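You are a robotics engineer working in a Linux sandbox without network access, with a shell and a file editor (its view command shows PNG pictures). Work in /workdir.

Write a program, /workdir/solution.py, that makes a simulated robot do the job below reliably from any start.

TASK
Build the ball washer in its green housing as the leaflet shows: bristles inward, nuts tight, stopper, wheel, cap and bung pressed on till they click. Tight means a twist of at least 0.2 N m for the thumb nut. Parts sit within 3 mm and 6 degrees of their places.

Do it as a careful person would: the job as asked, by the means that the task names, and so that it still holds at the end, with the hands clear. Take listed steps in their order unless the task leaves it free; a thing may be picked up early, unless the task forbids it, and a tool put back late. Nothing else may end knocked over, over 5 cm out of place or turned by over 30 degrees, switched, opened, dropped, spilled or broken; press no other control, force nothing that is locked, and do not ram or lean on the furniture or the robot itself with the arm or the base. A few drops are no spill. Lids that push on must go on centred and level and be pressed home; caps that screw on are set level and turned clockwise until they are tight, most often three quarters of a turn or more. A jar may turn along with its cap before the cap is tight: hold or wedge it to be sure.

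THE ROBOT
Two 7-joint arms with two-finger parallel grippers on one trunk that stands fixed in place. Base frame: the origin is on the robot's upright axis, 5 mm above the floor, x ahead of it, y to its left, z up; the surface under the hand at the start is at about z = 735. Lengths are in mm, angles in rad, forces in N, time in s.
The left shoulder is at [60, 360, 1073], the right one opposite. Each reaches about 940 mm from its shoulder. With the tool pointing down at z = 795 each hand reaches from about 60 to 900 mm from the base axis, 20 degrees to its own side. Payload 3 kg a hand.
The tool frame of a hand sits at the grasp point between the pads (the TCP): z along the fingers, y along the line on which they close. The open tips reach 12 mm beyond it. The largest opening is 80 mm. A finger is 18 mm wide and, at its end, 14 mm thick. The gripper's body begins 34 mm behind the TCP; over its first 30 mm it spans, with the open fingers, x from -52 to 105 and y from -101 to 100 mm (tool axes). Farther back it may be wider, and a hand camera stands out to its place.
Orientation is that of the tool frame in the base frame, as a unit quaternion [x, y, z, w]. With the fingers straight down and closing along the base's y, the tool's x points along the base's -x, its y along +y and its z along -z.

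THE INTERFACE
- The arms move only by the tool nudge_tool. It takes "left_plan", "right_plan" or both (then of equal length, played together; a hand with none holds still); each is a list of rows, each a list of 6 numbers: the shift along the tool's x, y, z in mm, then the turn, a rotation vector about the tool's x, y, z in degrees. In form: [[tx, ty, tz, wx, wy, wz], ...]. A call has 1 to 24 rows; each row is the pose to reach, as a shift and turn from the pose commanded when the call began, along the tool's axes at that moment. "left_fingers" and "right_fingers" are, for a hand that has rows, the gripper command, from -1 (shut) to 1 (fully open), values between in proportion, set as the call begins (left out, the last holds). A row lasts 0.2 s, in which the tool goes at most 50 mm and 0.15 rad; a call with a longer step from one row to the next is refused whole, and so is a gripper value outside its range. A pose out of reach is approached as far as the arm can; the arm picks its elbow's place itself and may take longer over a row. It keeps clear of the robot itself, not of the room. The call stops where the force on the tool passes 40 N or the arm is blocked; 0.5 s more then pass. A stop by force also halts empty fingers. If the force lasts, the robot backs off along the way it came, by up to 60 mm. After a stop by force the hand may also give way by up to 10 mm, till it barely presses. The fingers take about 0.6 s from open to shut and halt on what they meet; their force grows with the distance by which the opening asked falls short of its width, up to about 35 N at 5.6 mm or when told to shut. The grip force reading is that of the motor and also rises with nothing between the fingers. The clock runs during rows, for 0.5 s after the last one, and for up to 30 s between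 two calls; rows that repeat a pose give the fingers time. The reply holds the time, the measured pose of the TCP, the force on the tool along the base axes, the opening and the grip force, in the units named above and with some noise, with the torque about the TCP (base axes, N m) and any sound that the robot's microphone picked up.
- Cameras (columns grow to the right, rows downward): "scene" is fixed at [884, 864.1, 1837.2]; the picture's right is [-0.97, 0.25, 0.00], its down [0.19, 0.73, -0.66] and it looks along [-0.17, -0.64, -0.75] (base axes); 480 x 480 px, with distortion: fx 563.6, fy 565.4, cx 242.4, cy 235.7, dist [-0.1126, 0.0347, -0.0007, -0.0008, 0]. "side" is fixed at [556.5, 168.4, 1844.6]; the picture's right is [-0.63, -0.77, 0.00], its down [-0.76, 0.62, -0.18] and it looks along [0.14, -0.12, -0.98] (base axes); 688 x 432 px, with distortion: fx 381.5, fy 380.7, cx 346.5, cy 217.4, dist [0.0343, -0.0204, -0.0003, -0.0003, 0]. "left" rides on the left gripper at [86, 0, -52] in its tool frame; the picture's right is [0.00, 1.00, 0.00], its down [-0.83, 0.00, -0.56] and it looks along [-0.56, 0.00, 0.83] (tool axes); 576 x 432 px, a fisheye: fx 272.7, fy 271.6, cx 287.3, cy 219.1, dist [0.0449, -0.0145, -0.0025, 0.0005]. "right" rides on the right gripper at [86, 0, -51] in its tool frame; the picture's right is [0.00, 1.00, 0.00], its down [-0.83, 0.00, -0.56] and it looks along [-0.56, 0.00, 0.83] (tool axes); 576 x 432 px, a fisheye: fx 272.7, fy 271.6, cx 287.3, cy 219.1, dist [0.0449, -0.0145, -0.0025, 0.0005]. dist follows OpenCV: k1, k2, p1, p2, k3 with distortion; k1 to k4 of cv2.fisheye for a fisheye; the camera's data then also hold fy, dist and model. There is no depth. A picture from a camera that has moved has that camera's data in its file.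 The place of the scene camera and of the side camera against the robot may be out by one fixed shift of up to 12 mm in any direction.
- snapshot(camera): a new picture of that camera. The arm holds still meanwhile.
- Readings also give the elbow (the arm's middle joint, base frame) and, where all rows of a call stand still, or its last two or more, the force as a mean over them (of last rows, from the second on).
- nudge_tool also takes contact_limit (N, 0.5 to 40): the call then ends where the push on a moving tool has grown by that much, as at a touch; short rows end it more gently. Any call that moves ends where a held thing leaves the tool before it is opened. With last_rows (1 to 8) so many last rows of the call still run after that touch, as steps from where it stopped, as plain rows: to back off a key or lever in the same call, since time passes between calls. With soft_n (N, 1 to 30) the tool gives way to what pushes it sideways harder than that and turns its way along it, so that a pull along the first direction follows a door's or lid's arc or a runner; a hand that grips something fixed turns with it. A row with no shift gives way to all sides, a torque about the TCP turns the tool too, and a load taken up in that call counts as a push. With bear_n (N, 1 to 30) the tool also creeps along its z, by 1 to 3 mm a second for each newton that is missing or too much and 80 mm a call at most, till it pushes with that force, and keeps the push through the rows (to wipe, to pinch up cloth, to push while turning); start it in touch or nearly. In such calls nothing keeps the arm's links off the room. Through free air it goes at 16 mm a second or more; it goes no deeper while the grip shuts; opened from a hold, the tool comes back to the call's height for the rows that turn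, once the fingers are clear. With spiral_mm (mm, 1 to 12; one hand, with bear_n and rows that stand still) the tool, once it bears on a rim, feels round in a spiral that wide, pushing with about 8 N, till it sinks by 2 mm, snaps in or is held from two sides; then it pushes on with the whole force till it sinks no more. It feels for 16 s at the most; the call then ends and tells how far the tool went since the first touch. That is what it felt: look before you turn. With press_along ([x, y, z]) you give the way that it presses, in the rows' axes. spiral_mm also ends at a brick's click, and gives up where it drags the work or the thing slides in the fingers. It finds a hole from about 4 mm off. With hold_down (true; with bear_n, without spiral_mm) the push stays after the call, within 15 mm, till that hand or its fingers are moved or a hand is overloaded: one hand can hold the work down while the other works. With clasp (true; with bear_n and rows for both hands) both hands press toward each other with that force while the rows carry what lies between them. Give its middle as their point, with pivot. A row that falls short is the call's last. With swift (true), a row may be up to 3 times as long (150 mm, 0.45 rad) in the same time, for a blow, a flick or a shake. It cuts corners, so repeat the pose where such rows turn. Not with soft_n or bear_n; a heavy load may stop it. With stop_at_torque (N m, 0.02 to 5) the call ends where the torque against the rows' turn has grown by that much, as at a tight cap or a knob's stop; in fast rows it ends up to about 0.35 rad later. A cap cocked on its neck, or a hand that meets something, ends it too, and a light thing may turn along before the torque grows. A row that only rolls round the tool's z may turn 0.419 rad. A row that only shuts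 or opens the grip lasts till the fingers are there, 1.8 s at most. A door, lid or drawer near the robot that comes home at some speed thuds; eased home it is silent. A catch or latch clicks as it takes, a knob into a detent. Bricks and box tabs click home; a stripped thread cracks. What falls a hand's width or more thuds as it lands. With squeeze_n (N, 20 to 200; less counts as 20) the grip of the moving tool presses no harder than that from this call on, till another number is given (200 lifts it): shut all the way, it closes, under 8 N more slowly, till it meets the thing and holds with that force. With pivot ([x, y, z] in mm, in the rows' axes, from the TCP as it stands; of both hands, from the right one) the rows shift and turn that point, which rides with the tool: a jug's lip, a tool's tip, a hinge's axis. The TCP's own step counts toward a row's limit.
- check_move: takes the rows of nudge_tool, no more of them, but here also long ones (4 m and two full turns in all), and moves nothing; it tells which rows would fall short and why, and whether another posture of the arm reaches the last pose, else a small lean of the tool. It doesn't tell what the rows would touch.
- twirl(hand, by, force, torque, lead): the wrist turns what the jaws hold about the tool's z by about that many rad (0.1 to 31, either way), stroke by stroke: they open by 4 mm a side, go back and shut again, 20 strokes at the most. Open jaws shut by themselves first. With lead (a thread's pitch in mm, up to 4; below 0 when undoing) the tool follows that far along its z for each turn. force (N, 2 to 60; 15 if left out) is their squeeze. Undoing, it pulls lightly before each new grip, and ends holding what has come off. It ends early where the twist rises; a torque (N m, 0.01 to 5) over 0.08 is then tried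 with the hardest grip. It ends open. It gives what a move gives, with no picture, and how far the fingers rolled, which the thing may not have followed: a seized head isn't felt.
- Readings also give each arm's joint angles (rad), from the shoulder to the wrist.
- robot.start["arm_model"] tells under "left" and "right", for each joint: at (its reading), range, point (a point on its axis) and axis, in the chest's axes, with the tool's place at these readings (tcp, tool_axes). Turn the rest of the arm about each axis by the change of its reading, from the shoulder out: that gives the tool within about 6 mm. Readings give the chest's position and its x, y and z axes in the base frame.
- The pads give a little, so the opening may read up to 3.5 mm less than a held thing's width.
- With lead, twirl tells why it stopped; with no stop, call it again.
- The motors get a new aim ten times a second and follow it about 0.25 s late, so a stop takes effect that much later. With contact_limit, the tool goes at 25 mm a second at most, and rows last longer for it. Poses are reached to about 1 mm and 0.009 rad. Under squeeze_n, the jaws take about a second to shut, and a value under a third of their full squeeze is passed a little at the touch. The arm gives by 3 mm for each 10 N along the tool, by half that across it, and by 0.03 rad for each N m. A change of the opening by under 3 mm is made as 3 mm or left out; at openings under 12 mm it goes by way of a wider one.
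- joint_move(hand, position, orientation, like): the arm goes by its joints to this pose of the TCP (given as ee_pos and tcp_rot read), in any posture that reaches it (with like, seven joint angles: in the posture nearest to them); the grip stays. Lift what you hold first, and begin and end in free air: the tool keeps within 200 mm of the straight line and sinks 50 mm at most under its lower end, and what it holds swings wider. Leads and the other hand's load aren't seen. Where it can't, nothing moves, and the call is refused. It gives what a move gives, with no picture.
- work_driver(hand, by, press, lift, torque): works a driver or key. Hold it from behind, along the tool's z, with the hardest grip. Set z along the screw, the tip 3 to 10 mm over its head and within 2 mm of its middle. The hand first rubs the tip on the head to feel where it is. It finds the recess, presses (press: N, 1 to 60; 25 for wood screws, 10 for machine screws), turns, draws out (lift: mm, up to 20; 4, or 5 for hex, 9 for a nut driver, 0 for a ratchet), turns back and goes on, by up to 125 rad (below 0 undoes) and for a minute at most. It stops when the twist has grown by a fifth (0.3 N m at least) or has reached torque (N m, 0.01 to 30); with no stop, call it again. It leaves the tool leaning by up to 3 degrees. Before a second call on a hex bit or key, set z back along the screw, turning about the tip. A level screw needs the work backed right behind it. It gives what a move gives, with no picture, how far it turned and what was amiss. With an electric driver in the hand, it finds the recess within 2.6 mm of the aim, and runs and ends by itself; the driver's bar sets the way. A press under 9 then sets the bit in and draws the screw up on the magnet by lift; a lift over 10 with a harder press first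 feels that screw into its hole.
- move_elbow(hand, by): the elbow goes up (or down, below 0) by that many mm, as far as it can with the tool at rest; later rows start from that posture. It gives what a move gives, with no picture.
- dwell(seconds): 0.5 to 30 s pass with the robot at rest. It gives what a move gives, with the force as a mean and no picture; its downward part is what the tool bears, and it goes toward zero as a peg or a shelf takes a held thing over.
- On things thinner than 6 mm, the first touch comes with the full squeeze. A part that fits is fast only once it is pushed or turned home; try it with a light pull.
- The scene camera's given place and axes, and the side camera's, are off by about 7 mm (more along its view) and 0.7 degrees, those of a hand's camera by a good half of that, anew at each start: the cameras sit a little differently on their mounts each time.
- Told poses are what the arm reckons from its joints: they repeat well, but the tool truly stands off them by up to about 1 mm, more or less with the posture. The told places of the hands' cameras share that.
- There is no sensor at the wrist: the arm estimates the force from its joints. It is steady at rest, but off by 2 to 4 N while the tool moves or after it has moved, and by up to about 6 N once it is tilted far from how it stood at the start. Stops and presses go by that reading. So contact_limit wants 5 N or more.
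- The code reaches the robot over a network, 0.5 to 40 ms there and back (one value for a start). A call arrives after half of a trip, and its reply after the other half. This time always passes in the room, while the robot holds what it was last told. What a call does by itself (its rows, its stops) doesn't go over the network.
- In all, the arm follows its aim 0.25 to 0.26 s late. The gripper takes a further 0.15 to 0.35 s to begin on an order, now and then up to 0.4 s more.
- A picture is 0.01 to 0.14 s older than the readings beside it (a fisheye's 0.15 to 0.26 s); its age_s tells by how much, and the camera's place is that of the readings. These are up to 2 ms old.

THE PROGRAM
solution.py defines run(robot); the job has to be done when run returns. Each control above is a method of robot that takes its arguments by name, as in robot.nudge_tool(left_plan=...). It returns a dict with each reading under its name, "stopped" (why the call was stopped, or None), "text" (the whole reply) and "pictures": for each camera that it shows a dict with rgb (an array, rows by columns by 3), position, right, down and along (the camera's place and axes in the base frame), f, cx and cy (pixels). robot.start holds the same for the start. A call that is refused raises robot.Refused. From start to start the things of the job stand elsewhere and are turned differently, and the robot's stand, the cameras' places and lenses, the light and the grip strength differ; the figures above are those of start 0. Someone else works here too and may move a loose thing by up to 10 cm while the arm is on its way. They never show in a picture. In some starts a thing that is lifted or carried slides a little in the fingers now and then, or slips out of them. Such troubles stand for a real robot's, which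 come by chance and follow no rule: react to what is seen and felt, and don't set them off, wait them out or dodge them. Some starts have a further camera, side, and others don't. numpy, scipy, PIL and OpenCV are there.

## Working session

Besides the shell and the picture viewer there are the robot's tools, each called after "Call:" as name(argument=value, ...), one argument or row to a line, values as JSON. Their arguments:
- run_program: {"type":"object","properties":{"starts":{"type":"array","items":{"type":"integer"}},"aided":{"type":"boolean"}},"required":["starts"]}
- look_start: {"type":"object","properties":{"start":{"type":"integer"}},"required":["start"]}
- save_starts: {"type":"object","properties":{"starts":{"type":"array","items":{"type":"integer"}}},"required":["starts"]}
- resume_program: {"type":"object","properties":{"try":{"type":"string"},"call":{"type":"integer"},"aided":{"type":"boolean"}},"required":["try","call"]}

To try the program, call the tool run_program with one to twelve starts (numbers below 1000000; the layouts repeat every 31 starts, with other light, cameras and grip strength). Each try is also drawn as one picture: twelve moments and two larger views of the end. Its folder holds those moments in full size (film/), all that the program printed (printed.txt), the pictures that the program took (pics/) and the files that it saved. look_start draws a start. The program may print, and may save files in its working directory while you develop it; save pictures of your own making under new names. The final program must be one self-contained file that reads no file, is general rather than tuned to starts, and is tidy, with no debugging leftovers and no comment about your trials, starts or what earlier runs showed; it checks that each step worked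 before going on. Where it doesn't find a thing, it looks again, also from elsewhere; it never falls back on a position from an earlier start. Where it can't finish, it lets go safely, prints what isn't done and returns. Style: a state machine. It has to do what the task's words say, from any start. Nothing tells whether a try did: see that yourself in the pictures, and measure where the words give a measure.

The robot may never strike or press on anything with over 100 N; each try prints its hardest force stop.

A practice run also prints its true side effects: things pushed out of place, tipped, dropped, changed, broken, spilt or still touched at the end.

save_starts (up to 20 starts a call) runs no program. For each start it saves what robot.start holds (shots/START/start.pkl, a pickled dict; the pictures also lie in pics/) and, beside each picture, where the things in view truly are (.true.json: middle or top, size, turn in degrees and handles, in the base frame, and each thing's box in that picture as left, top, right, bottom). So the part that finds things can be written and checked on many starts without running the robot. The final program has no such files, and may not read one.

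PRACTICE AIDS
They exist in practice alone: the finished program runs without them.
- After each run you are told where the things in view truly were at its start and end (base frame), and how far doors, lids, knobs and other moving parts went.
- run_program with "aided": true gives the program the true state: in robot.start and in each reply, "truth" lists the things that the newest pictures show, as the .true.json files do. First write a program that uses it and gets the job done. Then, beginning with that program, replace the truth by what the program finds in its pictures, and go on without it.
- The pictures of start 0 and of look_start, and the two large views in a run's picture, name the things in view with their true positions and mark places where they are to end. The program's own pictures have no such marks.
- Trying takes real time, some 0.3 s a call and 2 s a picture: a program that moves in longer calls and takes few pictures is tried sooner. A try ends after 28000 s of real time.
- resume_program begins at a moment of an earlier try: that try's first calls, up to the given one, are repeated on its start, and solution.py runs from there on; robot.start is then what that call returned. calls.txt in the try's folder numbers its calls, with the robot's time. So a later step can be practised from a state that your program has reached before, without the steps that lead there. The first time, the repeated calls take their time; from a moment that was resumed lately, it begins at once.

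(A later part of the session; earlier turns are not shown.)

```bash
cd /workdir && cat src/30_vision.py
```

```text
# ----------------------------------------------------------------------------------------------
# Vision: shapes are fitted to the edges in the pictures of the hand cameras
# ----------------------------------------------------------------------------------------------

USUAL_WOOD = (4.8, 0.3, 0.41)


def camera_pose(picture):
    left, _, right = np.linalg.svd(np.array([picture[k] for k in ("right", "down", "along")]).T)
    return pose(picture["position"], left @ right)


def sample(image, pixels):
    """The image's values at pixels of any array shape."""
    flat = np.asarray(pixels, np.float32).reshape(-1, 2)
    count = len(flat)
    flat = np.vstack([flat, np.zeros((1024 - count % 1024, 2), np.float32)]).reshape(-1, 1024, 2)
    values = cv2.remap(image, flat, None, cv2.INTER_LINEAR)
    values = values.reshape(-1, *image.shape[2:])[:count]
    return values.reshape(*np.shape(pixels)[:-1], *image.shape[2:])


class View:
    """A picture, with the poses of its camera and of the tool that carries it."""

    def __init__(self, picture, tool, mount, width):
        self.tool, self.mount, self.width = tool, mount, width
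        self.focal = np.array([picture["f"], picture.get("fy", picture["f"])])
        self.centre = np.array([picture["cx"], picture["cy"]])
        self.lens = np.append(picture.get("dist", []), np.zeros(5))
        self.fisheye = picture.get("model") == "fisheye"
        self.rgb = cv2.GaussianBlur(np.asarray(picture["rgb"], np.float32), (0, 0), 0.7)
        self.size = np.array(self.rgb.shape[1::-1])
        level = cv2.GaussianBlur(self.rgb.mean(axis=2), (0, 0), 5)[..., None] + 35
        dx, dy = (cv2.Scharr(self.rgb, -1, *order) / (32 * level) for order in ((1, 0), (0, 1)))
        self.slopes = np.dstack([(a * b).sum(axis=2) for a, b in ((dx, dx), (dx, dy), (dy, dy))])

    @cached_property
    def hues(self):
        red, green, blue = np.moveaxis(np.log(self.rgb + 8), -1, 0)
        hues = np.dstack([(red + green + blue) / 3, red - green, green - blue])
        wood = cv2.inRange(hues, (3.8, 0.1, 0.24), (9.0, 0.55, 0.8)) > 0
        return hues - (np.median(hues[wood], axis=0) if wood.mean() > 0.03 else np.float32(USUAL_WOOD))

    @cached_property
    def speckle(self):
        """How much the picture changes in all directions at once, from 0 to 1."""
        xx, xy, yy = np.moveaxis(cv2.GaussianBlur(self.slopes, (0, 0), 1.5), -1, 0)
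        weaker = np.sqrt(np.maximum((xx + yy) / 2 - np.hypot((xx - yy) / 2, xy), 0))
        return weaker / (weaker + 0.05)

    def mask(self, colour):
        masks = [cv2.inRange(self.hues, np.float32(low), np.float32(high)) for low, high in colour]
        return cv2.blur(np.float32(np.max(masks, axis=0) / 255), (3, 3))

    @property
    def camera(self):
        return self.tool @ self.mount

    def pixels(self, local):
        """Where points of the camera's own frame lie in the picture."""
        k = self.lens
        x, y, z = np.moveaxis(local, -1, 0)
        if self.fisheye:
            out = np.hypot(x, y) + 1e-9
            angle = np.arctan2(out, z)
            scale = angle * np.polyval([*k[3::-1], 1], angle ** 2) / out
            x, y = x * scale, y * scale
        else:
            depth = np.maximum(z, 0.6 * np.hypot(x, y) + 1e-6)
            x, y = x / depth, y / depth
            square = x * x + y * y
            scale = np.polyval([k[4], k[1], k[0], 1], square) + 2 * (k[2] * y + k[3] * x)
            x, y = x * scale + k[3] * square, y * scale + k[2] * square
        return np.stack([x, y], axis=-1) * self.focal + self.centre

    def project(self, points):
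        return self.pixels(apply(inverse(self.camera), points))

    def shows(self, points, others=()):
        """Which points are in the picture, and behind neither the hand nor one of the others."""
        pixels = self.project(points)
        seen = ((pixels > 5) & (pixels < self.size - 6)).all(axis=1)
        if self.fisheye:
            seen &= norm((pixels - self.centre) / self.focal, axis=1) < IMAGE_CIRCLE
        for shape, frame in [*others, *hand_bodies(self.tool, self.width)]:
            back = inverse(frame)
            seen[seen] = ~shape.hides(apply(back, points[seen]), (back @ self.camera)[:3, 3], 0.4)
        return seen

    def outline(self, shape, frame, others=()):
        """The visible edge points of a shape: in its frame, as pixels, and their normals there."""
        eye = (inverse(frame) @ self.camera)[:3, 3]
        points, tangents = shape.outline(eye)
        seen = ~shape.hides(points, eye)
        if shape is not FINGER_MARKS:
            seen &= self.shows(apply(frame, points), others)
        pixels = self.project(apply(frame, points))
        along = self.project(apply(frame, points + tangents * 0.1)) - pixels
        length = norm(along, axis=1, keepdims=True)
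        seen &= length[:, 0] > 0.035 * self.focal[0] / norm(points - eye, axis=1)
        self.seen = seen
        return points[seen], pixels[seen], (along[seen, ::-1] * (1, -1) / length[seen])

    def contrast(self, pixels, normals):
        """How much the picture looks like an edge with that normal, from 0 to 1."""
        xx, xy, yy = np.moveaxis(sample(self.slopes, pixels), -1, 0)
        u, v = np.moveaxis(normals, -1, 0)
        across = xx * u * u + 2 * xy * u * v + yy * v * v
        strength = np.sqrt(np.maximum(across - 3 * (xx + yy - across), 0))
        return strength / (strength + 0.08)

    def bristle_contrast(self, shape, frame, others):
        """How much more speckled the picture is on a shape's bristles than on the rest of it."""
        seen = (~shape.hides(shape.skin, (inverse(frame) @ self.camera)[:3, 3])
                & self.shows(apply(frame, shape.skin), others))
        speckle = sample(self.speckle, self.project(apply(frame, shape.skin[seen])))
        return ((speckle - 0.4) * (shape.bristly[seen] - 0.5)).sum() / (seen.sum() + 10)

    def edges_near(self, pixels, normals, reach):
        """The likeliest edge along each normal: its offset and its weight."""
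        steps = np.arange(-reach - 1, reach + 1.1, 0.5)
        profile = self.contrast(pixels[:, None] + normals[:, None] * steps[:, None], normals[:, None])
        profile = cv2.GaussianBlur(profile / (1 - profile), (5, 1), 1.0)
        before, here, after = profile[:, :-2], profile[:, 1:-1], profile[:, 2:]
        quality = np.where((here >= before) & (here > after) & (here > 0.2), here / (1 + here), 0)
        best = np.argmax(quality * np.exp(-0.5 * (steps[1:-1] / (0.7 * reach)) ** 2), axis=1)
        before, here, after, quality = (values[np.arange(len(best)), best]
                                        for values in (before, here, after, quality))
        fraction = np.clip((after - before) / (4 * here - 2 * (before + after) + 1e-9), -0.5, 0.5)
        return steps[best + 1] + 0.5 * fraction, quality


class Match:
    """Edge points of a shape, paired with the edges found near them in one view."""

    def __init__(self, view, shape, frame, others, reach):
        self.view = view
        self.points, pixels, self.normals = view.outline(shape, frame, others)
        self.offsets = self.weights = np.zeros(0)
        if len(pixels):
            self.offsets, self.weights = view.edges_near(pixels, self.normals, reach)
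        self.found = pixels + self.normals * self.offsets[:, None]

    def errors(self, frame_in_camera):
        pixels = self.view.pixels(apply(frame_in_camera, self.points))
        return ((pixels - self.found) * self.normals).sum(axis=1)

    def agreeing(self):
        return (self.weights > 0.22) & (np.abs(self.offsets) < 1.1)


def robust_step(errors, weights, state, spread, tolerance):
    """One Gauss-Newton step that discounts errors over the tolerance (pixels) and keeps each
    number of the state within about its spread of zero."""
    now = errors(state)
    slopes = np.array([(errors(state + step) - now) / 1e-3 for step in np.eye(len(state)) * 1e-3]).T
    prior = np.diag(1 / np.square(spread))
    change = np.zeros(len(state))
    for scale in (2, 1.5, 1, 1, 1):
        trust = weights / (1 + ((now + slopes @ change) / (scale * tolerance)) ** 2) ** 2
        weighted = slopes.T * trust
        change = -np.linalg.solve(weighted @ slopes + prior, weighted @ now + prior @ state)
    return state + change


def refine(sights, spread, reaches):
    """The state at which the shapes lie on their edges, and the matches that it rests on.

    sights(state) lists view, shape, its frame, and the bodies that may hide it."""
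    state = np.zeros(len(spread))
    for reach in reaches:
        matches = [Match(*sight, reach) for sight in sights(state)]

        def errors(trial):
            return np.concatenate([match.errors(inverse(view.camera) @ frame)
                                   for match, (view, _, frame, _) in zip(matches, sights(trial))])

        weights = np.concatenate([match.weights for match in matches])
        state = robust_step(errors, weights, state, spread, max(0.7, reach / 3))
    return state


def borne_out(views, shape, frame, others):
    """For each visible edge point of a shape, whether the picture shows an edge there."""
    return np.concatenate([Match(view, shape, frame, others, 2).agreeing() for view in views])


def support(views, shape, frame, others=()):
    agreeing = borne_out(views, shape, frame, others)
    return agreeing.sum() / (len(agreeing) + 10)


def fit(views, shape, frame, spread, reaches=(4, 3, 2, 2), others=(), about=None):
    """The frame that fits best; it may shift along and turn about the axes of `about`.

    It holds for the arm of the first view; the other arm may stand a little off that one."""
    about = frame if about is None else about
    within = inverse(about) @ frame
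    foreign = [view.mount is not views[0].mount for view in views]

    def sights(state):
        placed = about @ pose(state[:3], turn(state[3:6])) @ within
        return [(view, shape, shifted(placed, state[6:]) if off else placed, others) for view, off in zip(views, foreign)]

    return sights(refine(sights, np.maximum([*spread, *[1.5] * 3 * any(foreign)], 1e-3), reaches))[0][2]


def fit_free(views, kind, frame, others, reaches=(4, 3, 2, 2)):
    """The frame of a part that may lie at any slant."""
    return fit(views, kind.shape, frame, (3, 3, 3, 8, 8, 0 if kind.round else 8), reaches, others,
               about=frame @ pose(kind.shape.middle))


def lattice(reach, step, heights=(0,)):
    line = np.arange(-np.ceil(reach / step), np.ceil(reach / step) + 1) * step
    return np.stack(np.meshgrid(line, line, heights), axis=-1).reshape(-1, 3)


def edge_scores(view, shape, frame, shifts, others=()):
    """How well a shape lies on edges after each of many small shifts."""
    points, _, normals = view.outline(shape, frame, others)
    if len(points) < 12:
        return np.zeros(len(shifts))
    some = slice(None, None, len(points) // 80 + 1)
    pixels = view.project(apply(frame, points[some]) + shifts[:, None])
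    return view.contrast(pixels, normals[some]).mean(axis=1) * len(points) / (len(points) + 10)


def best_shift(views, shape, frames, shifts, others=()):
    """The best of the frames after the best of the shifts, and its score."""
    scores = np.mean([[edge_scores(view, shape, frame, shifts, others) for frame in frames]
                      for view in views], axis=0)
    which, shift = np.unravel_index(np.argmax(scores), scores.shape)
    return shifted(frames[which], shifts[shift]), scores.max()


def colour_guesses(views, kind, middle, reach, count):
    """The places about a middle at which the views show most of a kind's colour."""
    size = norm(kind.inside[:, :2], axis=1).max()
    places = middle + lattice(reach, 4 if size < 90 else 8)
    yaws = kind.yaws if size > 20 else (0,)
    total, weight = np.zeros((len(yaws), len(places))), np.full(len(places), 0.2)
    for view in views:
        mask, tops = view.mask(kind.colour), places + kind.inside.mean(axis=0)
        shown = view.shows(tops)
        nearness = np.minimum(1, (300 / norm(tops[shown] - view.camera[:3, 3], axis=1)) ** 3)
        weight[shown] += nearness
        for row, yaw in zip(total, yaws):
            for points, worth in ((kind.inside, 1.0), (kind.outside, -0.8)):
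                pixels = view.project(places[shown, None] + apply(upright(0, yaw), points))
                row[shown] += worth * nearness * sample(mask, pixels).mean(axis=1)
    scores, guesses = total.max(axis=0) / weight, []
    while len(guesses) < count and scores.max() > 0.2:
        best = np.argmax(scores)
        guesses.append((upright(places[best], yaws[np.argmax(total[:, best])]), scores[best]))
        scores[norm(places - places[best], axis=1) < 14 + size / 2] = 0
    return guesses


def nearest_views(views, point, count=3):
    showing = [view for view in views if view.shows(point[None])[0]]
    return sorted(showing, key=lambda view: norm(view.camera[:3, 3] - point))[:count]


def pin_down(views, kind, guess, others=(), reach=8.0, turns=(0,)):
    """The frame of a thing that stands or lies near a guess, and its support."""
    frames = [guess @ upright(0, angle) for angle in turns]
    frame, _ = best_shift(views, kind.shape, frames, lattice(reach, 1.3), others)
    frame = fit(views, kind.shape, frame, (3, 3, 0.1, 0, 0, 0 if kind.round else 3), others=others,
                about=pose(apply(frame, kind.shape.middle)))
    return frame, support(views, kind.shape, frame, others)


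def find(views, kind, middle, reach, others=(), count=1):
    """The frames of the things of a kind that stand within a reach of a middle, the surest first."""
    turns = (0,) if kind.round else (-6, -4, -2, 0, 2, 4, 6) if kind is COVER else kind.yaws
    found = []
    for guess, colour in colour_guesses(views, kind, middle, reach, count + 5):
        near = nearest_views(views, apply(guess, kind.inside.mean(axis=0)))
        frame, share = pin_down(near, kind, guess, others, turns=turns)
        found.append((share + 0.5 * colour, share, frame))
    found.sort(key=lambda entry: -entry[0])
    find.last = found
    frames = []
    for score, share, frame in found:
        if share > 0.4 and score > 0.7 and all(norm((frame - other)[:3, 3]) > 20 for other in frames):
            frames.append(frame)
    return frames[:count]


def tint(view, kind, frame):  #dev
    return float(sample(view.mask(kind.colour), view.project(apply(frame, kind.inside))).mean())  #dev


def seen_at(views, kind, frame, others):
    """Whether a part that its mate guides is at a frame, and not higher or askew."""
    found, _ = best_shift(views, kind.shape, [frame], lattice(0.5, 0.5, np.arange(-3, 16)), others)
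    found = fit(views, kind.shape, found, (0.15, 0.15, 3, 1, 1, 0 if kind.round else 1), others=others)
    note("verify", (found - frame)[:3, 3], tilt_of(found), support(views, kind.shape, found, others))  #dev
    return (support(views, kind.shape, found, others) > 0.42 and tilt_of(found) < 3
            and norm((found - frame)[:3, 3]) < 2.8)


def seen_hold(view, kind, hold):
    """The hold as the hand's own camera sees it; the part may have slid down between the pads."""
    shape, tool = kind.shape, view.tool
    frame, closing = tool @ inverse(hold.tool), tool[:3, 1]
    slides = np.outer(np.arange(-4, 14, 0.4), unit(closing * closing[2] - UP))
    frames = [fit([view], shape, start, (0.15, 0.3, 0.3, 0.3, 0.2, 0.5), (6, 4, 3, 2, 2), about=tool)
              for start in (frame, best_shift([view], shape, [frame], slides)[0])]
    steady, slid = (support([view], shape, frame) for frame in frames)
    seen_hold.last = (steady, slid, (inverse(tool) @ frames[1] @ hold.tool)[:3, 3], turn_vector(inverse(tool) @ frames[1] @ hold.tool)[1])  #dev
    return replace(hold, tool=inverse(frames[int(slid > max(0.4, steady + 0.1))]) @ tool)


def finger_sights(views):
    return [(view, FINGER_MARKS, view.tool @ frame, ())
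            for view in views for frame in finger_frames(view.width)]


def calibrate(views, guess):
    """The camera's true mount and the housing's frame, from views of it and of the own fingers."""
    shifts = lattice(13, 1.0, np.arange(-13, 13.1))
    scores = sum(edge_scores(view, shape, frame, -shifts @ view.tool[:3, :3].T)
                 for view, shape, frame, _ in finger_sights(views[:3]))
    mount = shifted(views[0].mount, shifts[np.argmax(scores)])

    def sights(state):
        for view in views:
            view.mount = moved(mount, state[6:], np.zeros(3))
        frame = moved(rough, state[:6], rough[:3, 3])
        return [(view, HOUSING, frame, ()) for view in views] + finger_sights(views)

    rough = guess
    sights(np.zeros(12))
    rough, _ = best_shift(views, RIM, [guess], lattice(40, 2.5, np.arange(-40, 41, 4)))
    rough, _ = best_shift(views, HOUSING, [upright(rough[:3, 3], yaw) for yaw in BODY.yaws],
                          lattice(1.5, 1.5))
    housing = sights(refine(sights, (9, 9, 9, 0.01, 0.01, 3, 2, 2, 2, 0.8, 0.8, 0.8),
                            (7, 6, 5, 4, 3, 2, 2)))[0][2]
    return views[0].mount, housing
```

```bash
cd /workdir && cat src/40_arm.py src/50_plan.py
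```

```text
# ----------------------------------------------------------------------------------------------
# The arms
# ----------------------------------------------------------------------------------------------

SHOULDER = np.array([60.0, -360.0, 1073.0])     # the right one
UPPER_ARM, FOREARM, FOREARM_CRANK = 326.6, 392.8, 12.1
WRIST_OFFSET, HAND_LENGTH = 88.0, 207.0
WRIST_SKIN = np.array([(along, aside, -58 if along < 20 else -35) for along in range(-160, 41, 12)
                       for aside in range(-96, 97, 12)], float)
EASY_JOINTS = [0.0, -0.1, 0.0, 2.25, 0.0, 1.0, 0.0]
LEAST_SPAN, MOST_STRETCH = 240.0, 715.0     # from the shoulder to the wrist
MOST_ROWS = 24


class Trouble(Exception):
    """A step has not worked."""


class Arm:
    def __init__(self, robot, name):
        self.robot, self.name = robot, name
        self.sense = 1 if name == "right" else -1
        self.shoulder = SHOULDER * (1, self.sense, 1)
        self.load = 0.0             # the width of what it carries
        self.clicked = False
        self.read(robot.start)
        camera = camera_pose(robot.snapshot(camera=name)["pictures"][name])
        tool = pose(self.tool[:3, 3], camera[:3, :3] @ CAMERA_AXES.T)
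        self.mount = self.told_mount = inverse(tool) @ camera
        self.rest = pose((400, -500 * self.sense, 1040), attitude(180, 0))

    def read(self, reply):
        own = {key.partition("_")[2]: value for key, value in reply.items()
               if key.startswith(self.name + "_")}
        self.tool = pose(own["ee_pos"], Rotation.from_quat(own["tcp_rot"]).as_matrix())
        self.width = own["width"]
        self.force = np.array(own.get("mean force", own["contact_force"]))
        self.elbow = np.array(own["elbow"])
        self.fell_short = "out of reach" in reply["text"]
        self.stopped = bool(reply["stopped"]) or self.fell_short
        self.clicked |= any(sound in str(reply.get("heard")) for sound in ("snap", "click"))
        self.news = [line[:90] for line in reply["text"].split("\n") if not line.startswith(("left", "right", "chest", "clock"))]  #dev

    def look(self):
        picture = self.robot.snapshot(camera=self.name)["pictures"][self.name]
        return View(picture, camera_pose(picture) @ inverse(self.told_mount), self.mount, self.width)

    def bearing(self, point):
        return heading(point - self.shoulder)

    def distance(self, point):
        return norm((point - self.shoulder)[:2])

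    @property
    def down(self):
        return (-self.tool[2, :3]).tolist()

    def posture(self, tools):
        """Wrist, forearm and wrist hinge for a stack of tool poses, with the elbow up."""
        along = tools[:, :3, 2]
        forearm = flange = tools[:, :3, 3] - HAND_LENGTH * along - self.shoulder
        aside = unit(np.cross(UP, flange))
        for _ in range(4):
            hinge = np.cross(unit(forearm), along)
            hinge = hinge * np.sign(dot(hinge, aside))[:, None] + 0.15 * aside
            wrist = flange - WRIST_OFFSET * unit(np.cross(along, hinge))
            stretch = norm(wrist, axis=1, keepdims=True)
            dip = np.radians(FOREARM_CRANK) + np.arccos(np.minimum(
                1, (FOREARM ** 2 + stretch ** 2 - UPPER_ARM ** 2) / (2 * FOREARM * stretch)))
            forearm = np.cos(dip) * unit(wrist) + np.sin(dip) * unit(np.cross(aside, wrist))
        return wrist + self.shoulder, forearm, unit(hinge)

    def strain(self, tools):
        """How awkward each of a stack of tool poses is; infinite where it is out of reach."""
        wrist, forearm, hinge = self.posture(tools)
        across, closing, along = np.moveaxis(tools[:, :3, :3], -1, 0)
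        out = np.cross(along, hinge)
        stretch = norm(wrist - self.shoulder, axis=1)
        roll = np.degrees(np.arctan2(dot(closing, out), -dot(across, out)))
        roll = np.abs(wrap(self.sense * roll + 45))
        bend = np.degrees(np.arctan2(dot(forearm, out), dot(forearm, along)))
        skew = np.degrees(np.abs(dot(along, unit(np.cross(UP, wrist - self.shoulder)))))
        strain = (0.002 * roll + 0.03 * skew + 0.06 * np.maximum(0, stretch - 695)
                  + 0.05 * np.maximum(0, roll - 135) + 0.04 * np.maximum(0, 10 - bend))
        return np.where((stretch > LEAST_SPAN) & (stretch < MOST_STRETCH) & (roll < 165) & (bend > -24)
                        & (skew < 25) & (along[:, 2] < -0.6), strain, np.inf)

    def within_reach(self, tool):
        """The pose, moved toward or away from the shoulder as far as the arm needs."""
        wrist = self.posture(tool[None])[0][0] - self.shoulder
        span = np.clip(norm(wrist[:2]), LEAST_SPAN, np.sqrt(MOST_STRETCH ** 2 - wrist[2] ** 2))
        return shifted(tool, polar(span - norm(wrist[:2]), heading(wrist)))

    def skin(self, tool):
        """Points on the hand, without its fingers, and under the wrist and forearm."""
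        wrist, forearm, hinge = self.posture(tool[None])
        return np.vstack([apply(tool, HAND_SKIN),
                          wrist + WRIST_SKIN @ np.vstack([forearm, hinge, UP])])

    def lean_and_facing(self, tool):
        """The lean as a rotation vector, and the facing within the wrist's range."""
        lean = swing(-UP, tool[:3, 2])
        middle = self.bearing(tool[:3, 3]) - 135 * self.sense
        return np.append(lean, middle + wrap(heading(turn(-lean) @ tool[:3, 0]) - middle))

    def way(self, start, end, stride=42.0):
        """The poses, one a row, from one pose to another."""
        first, last = self.lean_and_facing(start), self.lean_and_facing(end)
        shift, change = end[:3, 3] - start[:3, 3], last - first
        count = int(max(norm(shift) / stride, norm(change) / 7.5)) + 1
        poses = []
        for share in np.arange(1, count + 1) / count:
            *lean, facing = first + change * share
            poses.append(pose(start[:3, 3] + shift * share, turn(lean) @ attitude(facing, 0)))
        return poses

    def follow(self, poses, opening=None, start=None, **options):
        """Runs through the poses, one a row; tells whether it came to the end."""
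        if opening is not None:
            options[self.name + "_fingers"] = float(np.clip(opening / 40 - 1, -1, 1))
        start = self.tool if start is None else start
        for first in range(0, len(poses), MOST_ROWS):
            steps = [inverse(start) @ target for target in poses[first:first + MOST_ROWS]]
            rows = [np.append(step[:3, 3], turn_vector(step)).tolist() for step in steps]
            self.read(self.robot.nudge_tool(**{self.name + "_plan": rows}, **options))
            if self.width < self.load - 4:
                raise Trouble("it slipped out of the fingers")
            if self.stopped:
                return False
            start = start @ steps[-1]
        return True

    def move(self, *targets, stride=42.0, rest=1, **options):
        poses = [self.tool]
        for target in targets:
            poses += self.way(poses[-1], target, stride)
        return self.follow(poses[1:] + poses[-1:] * rest, **options)

    def settle(self, target, **options):
        """Moves through free air, and makes up for what the arm falls short."""
        for _ in range(3):
            if not self.move(target, rest=2, **options):
                raise Trouble(f"the {self.name} hand met something")
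            miss = inverse(target) @ self.tool
            if norm(miss[:3, 3]) < 0.45 and norm(turn_vector(miss)) < 0.3:
                break

    def set_fingers(self, opening):
        self.follow([self.tool], opening)

    def grip(self, width):
        self.set_fingers(0)
        if abs(self.width + 1 - width) > 4:
            raise Trouble(f"the fingers shut to {self.width:.0f} mm, not {width:.0f}")
        self.load = self.width

    def ease_off(self):
        """Rises till the tool no longer presses down."""
        self.move(raised(self.tool, max(0, self.force[2] - 2) / 1.9))

    def let_go(self, opening):
        self.load = 0.0
        self.set_fingers(opening)

    def push(self, force, rows=10, **options):
        """Presses straight down with a force."""
        self.follow([self.tool] * rows, bear_n=force, press_along=self.down, **options)

    def lift_elbow(self):
        """Brings the elbow back up where it has swung out to one side."""
        line = unit(self.posture(self.tool[None])[0][0] - self.shoulder)
        out = np.cross(np.cross(line, self.elbow - self.shoulder), line)
        highest = norm(out) * norm(line[:2])
        if out[2] < 0.92 * highest:
            self.read(self.robot.move_elbow(hand=self.name, by=float(highest - out[2])))

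    def unwind(self):
        """Goes by the joints to an easy posture, from one in which it is stuck."""
        self.move(raised(self.tool, 50))
        self.read(self.robot.joint_move(
            hand=self.name, position=self.rest[:3, 3].tolist(), like=EASY_JOINTS,
            orientation=Rotation.from_matrix(self.rest[:3, :3]).as_quat().tolist()))

    def aimed(self, point, distance, facing, lean):
        """The tool's pose with the camera looking at a point."""
        camera = pose(0, attitude(facing, lean)) @ self.mount
        return pose(point - apply(camera, UP * distance), attitude(facing, lean))

    def over(self, point, distance):
        """A pose in reach from which the camera looks down on a point."""
        bearing, far = self.bearing(point), self.distance(point)
        return self.aimed(point - polar(max(0, far - 880), bearing), distance,
                          bearing - 10 * self.sense, np.interp(far, (500, 750), (8, 26)))

    def round(self, point, distance):
        """Three such poses, with the camera on different sides."""
        bearing = self.bearing(point)
        nearer = point - polar(max(0, self.distance(point) - 780), bearing)
        return [self.aimed(nearer, distance, bearing + 180, -8),
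                self.aimed(nearer, distance, bearing - 90 * self.sense, 10), self.over(point, distance)]


# ----------------------------------------------------------------------------------------------
# Planning: which arm takes a part, and how
# ----------------------------------------------------------------------------------------------

LEFTWARD = np.array([0.0, 1.0, 0.0])
ROLLS = np.array([turn(LEFTWARD * angle) for angle in range(0, 360, 15)])
SPINS = np.array([upright(0, yaw) for yaw in FACINGS])
HANDOVER_COST, MOST_HANDOVERS = 6.0, 3


class Relief:
    """A map of how high things stand on the table, each widened by a margin."""
    CORNER, CELLS, SCALE = np.array([50.0, -1100.0]), (4400, 2500), 2.0

    def __init__(self, bodies, table, margin):
        self.table = table
        self.tenths = np.zeros(self.CELLS, np.uint16)
        patches = []
        for shape, frame in bodies:
            if tilt_of(frame) > 3:
                patches += [(point[2], [point, point], 3, False) for point in apply(frame, shape.skin)]
                continue
            for x, y, radius, bore, _, top in shape.tubes:
                middle = (radius + bore) / 2 if bore > 20 else 0
                patches.append((frame[2, 3] + top, apply(frame, spots(middle, 0, 60) + (x, y, 0)),
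                                radius - middle, False))
            for corners, top in shape.plans:
                patches.append((frame[2, 3] + top, apply(frame, np.pad(corners, ((0, 0), (0, 1)))), 0, True))
        for top, line, girth, filled in sorted(patches, key=lambda patch: patch[0]):
            cells = np.int32((np.array(line)[:, :2] - self.CORNER) * self.SCALE * 16)
            value = max(0.0, 10 * (top - table))
            thickness = max(1, int(2 * (girth + margin) * self.SCALE))
            cv2.polylines(self.tenths, [cells], True, value, thickness, shift=4)
            if filled:
                cv2.fillConvexPoly(self.tenths, cells, value, shift=4)

    def above(self, points):
        """How high each of the points is over what stands under it."""
        column, row = np.moveaxis(np.int32((points[..., :2] - self.CORNER) * self.SCALE + 0.5), -1, 0)
        heights = self.tenths[row.clip(0, self.CELLS[0] - 1), column.clip(0, self.CELLS[1] - 1)]
        return points[..., 2] - heights / 10 - self.table

    def room(self, points):
        """How far the points could sink."""
        return self.above(points).min()


class Site:
    """The room that a hand has round one part."""

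    def __init__(self, kind, frame, bodies, table):
        self.kind, self.frame = kind, frame
        self.frames = frame @ SPINS[:None if kind.round else 1]     # all the same to the part
        self.for_fingers = [Relief(bodies, table, margin) for margin in (0, 2)]
        self.for_hand = [Relief([*bodies, (kind.shape, frame)], table, margin) for margin in (4, 12)]

    def lack(self, arm, tool, opening):
        """How much higher the hand has to stay, and how cramped it is there."""
        fingers = np.vstack([apply(tool @ frame, FINGER_SKIN) for frame in finger_frames(opening)])
        skin = arm.skin(tool)
        must = max(0.0, 0.8 - self.for_fingers[0].room(fingers), 3 - self.for_hand[0].room(skin))
        wishes = np.array([-self.for_fingers[1].room(fingers), 8 - self.for_hand[1].room(skin)])
        return must, 0.1 * (must + np.clip(wishes - must, 0, 10).sum())

    def costs(self, arm, hold, slack, frames):
        """How bad a hold is at each of the frames: infinite where it is out of reach, or where the
        hand has to stay higher than the slack."""
        tools = frames @ hold.tool
        costs = hold.cost + np.maximum(arm.strain(tools), arm.strain(pose(UP * 100) @ tools))
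        for index in np.flatnonzero(np.isfinite(costs)):
            must, cramp = self.lack(arm, tools[index], hold.opening)
            costs[index] += np.inf if must > slack else cramp + (0 if slack > 3 else 0.5 * must)
        return costs

    def takes(self, arms, holds, slack, skews=(0,)):
        """The best take for each arm and hold that has one, with the first of the skews that will do."""
        takes = []
        for arm, hold in itertools.product(arms, holds):
            for skew in skews:
                costs = self.costs(arm, hold.askew(skew), slack, self.frames)
                if np.isfinite(costs.min()):
                    takes.append(Take(costs.min(), arm, hold, self.frames[np.argmin(costs)], skew))
                    break
        return takes

    def touch(self, arms, way=(0, 0, 0)):
        """The best take with shut fingertips on the part's top that has room all along a way, or None."""
        skin = apply(self.frame, self.kind.shape.skin)
        top = np.append(apply(self.frame, self.kind.shape.middle)[:2], skin[:, 2].max())
        for hold in from_above(0, 0, margin=0, leans=sorted(LEANS, key=abs)):
            hold.tool = shifted(hold.tool, -apply(hold.tool, (0, 0, TIP)) * (1, 1, 0))
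            for arm in sorted(arms, key=lambda arm: arm.distance(top)):
                costs = sum(self.costs(arm, hold, 0, pose(point) @ SPINS) for point in spaced(top, top + way, 25))
                if np.isfinite(costs.min()):
                    return Take(costs.min(), arm, hold, pose(top) @ SPINS[np.argmin(costs)])
        return None


@dataclass
class Take:
    """An arm that holds a part at a frame."""
    cost: float
    arm: Arm = None
    hold: Hold = None
    frame: np.ndarray = None
    skew: float = 0.0

    @property
    def tool(self):
        return self.frame @ self.hold.askew(self.skew).tool

    @property
    def opening(self):
        return self.hold.askew(self.skew).opening

    def behind(self, distance):
        return self.tool @ pose(-distance * UP)

    def above(self, kind, room):
        """The tool's pose with its fingertips that far over the part, ready to come down round it."""
        closing = self.tool[:3, 1]
        tips = apply(self.tool, [(side * PAD_HALF, 0, TIP) for side in (1, -1)])
        rise = apply(self.frame, kind.shape.skin)[:, 2].max() + room - tips[:, 2].min()
        return shifted(self.tool, rise * unit(UP - closing * closing[2]))


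def cheapest(routes):
    """The cheapest of some routes, each a list of takes; empty if there is none."""
    return min(routes, key=route_cost, default=[])


def route_cost(route):
    return sum(take.cost for take in route) if route else 100.0


def usable_holds(kind):
    return [*kind.holds, *(hold for hold in kind.spare_holds if not hold.sweeps(kind.shape.skin, -1.2))]


def meeting_strain(arm, axes):
    """How awkward each of a stack of tool axes is between the arms, pointing at the other hand."""
    across, _, along = np.moveaxis(axes * [[1], [arm.sense], [1]], -1, 0)
    level = across + across[:, 2:] / (1.001 - along[:, 2:]) * (along - UP)
    twist = np.abs(wrap(heading(level.T) - 215))
    return np.where((twist < 96) & (along[:, 2] < 0.1) & (np.abs(along[:, 0] - 0.2) < 0.33),
                    twist / 100 + np.abs(along[:, 0] - 0.1) + along[:, 2], np.inf)


def handover(kind, giver, arm, hold):
    """The two takes with which the giver and another arm hold a part between them, if there are any."""
    for held in giver.hold.spun[:None if kind.round else 1]:
        given, taken = held.tool[:3, :3], hold.tool[:3, :3]
        if given[:, 2] @ taken[:, 2] < 0.1:
            axes = ROLLS @ turn(swing(unit(taken[:, 2] - given[:, 2]), arm.sense * LEFTWARD))
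            costs = meeting_strain(giver.arm, axes @ given) + meeting_strain(arm, axes @ taken)
            if np.isfinite(costs.min()) and not (hold.sweeps(held.skin, 2) or held.sweeps(hold.skin, 2)):
                frame = pose(0, axes[np.argmin(costs)])
                return [Take(HANDOVER_COST + costs.min(), giver.arm, held, frame), Take(hold.cost, arm, hold, frame)]
    return []


def direct_route(routes, places):
    return cheapest([*route, place] for route in routes for place in places
                    if place.arm is route[-1].arm and place.hold is route[-1].hold)


def passed_on(kind, routes, takers):
    """For each arm and hold, the cheapest of the routes that a handover can lengthen to it."""
    routes, longer = sorted(routes, key=route_cost), []
    for arm, hold in takers:
        for route in routes:
            if route[-1].arm is not arm and (takes := handover(kind, route[-1], arm, hold)):
                longer.append(route + takes)
                break
    return longer


def best_route(kind, arms, picks, places):
    """The takes from one of the picks to one of the places, with as few handovers as will do."""
    routes = [[pick] for pick in picks]
    route = direct_route(routes, places)
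    for earlier in range(MOST_HANDOVERS):
        if not route and places:
            if earlier:
                routes = passed_on(kind, routes, itertools.product(arms, usable_holds(kind)))
            route = direct_route(passed_on(kind, routes, [(place.arm, place.hold) for place in places]), places)
    return route


def best_stroke(site, arms):
    """The take at which the best clockwise stroke on a nut begins, and the stroke's angle."""
    best, angle = Take(np.inf), 0.0
    for arm, hold in itertools.product(arms, NUT.holds):
        costs = site.costs(arm, hold, 0, site.frames)
        for first, count in itertools.product(range(len(costs)), range(4, 22)):
            cost = costs[np.arange(first, first - count, -1)].max() + 25 / count
            if cost < best.cost:
                best, angle = Take(cost, arm, hold, site.frames[first]), FACINGS[count - 1]
    return best, angle
```

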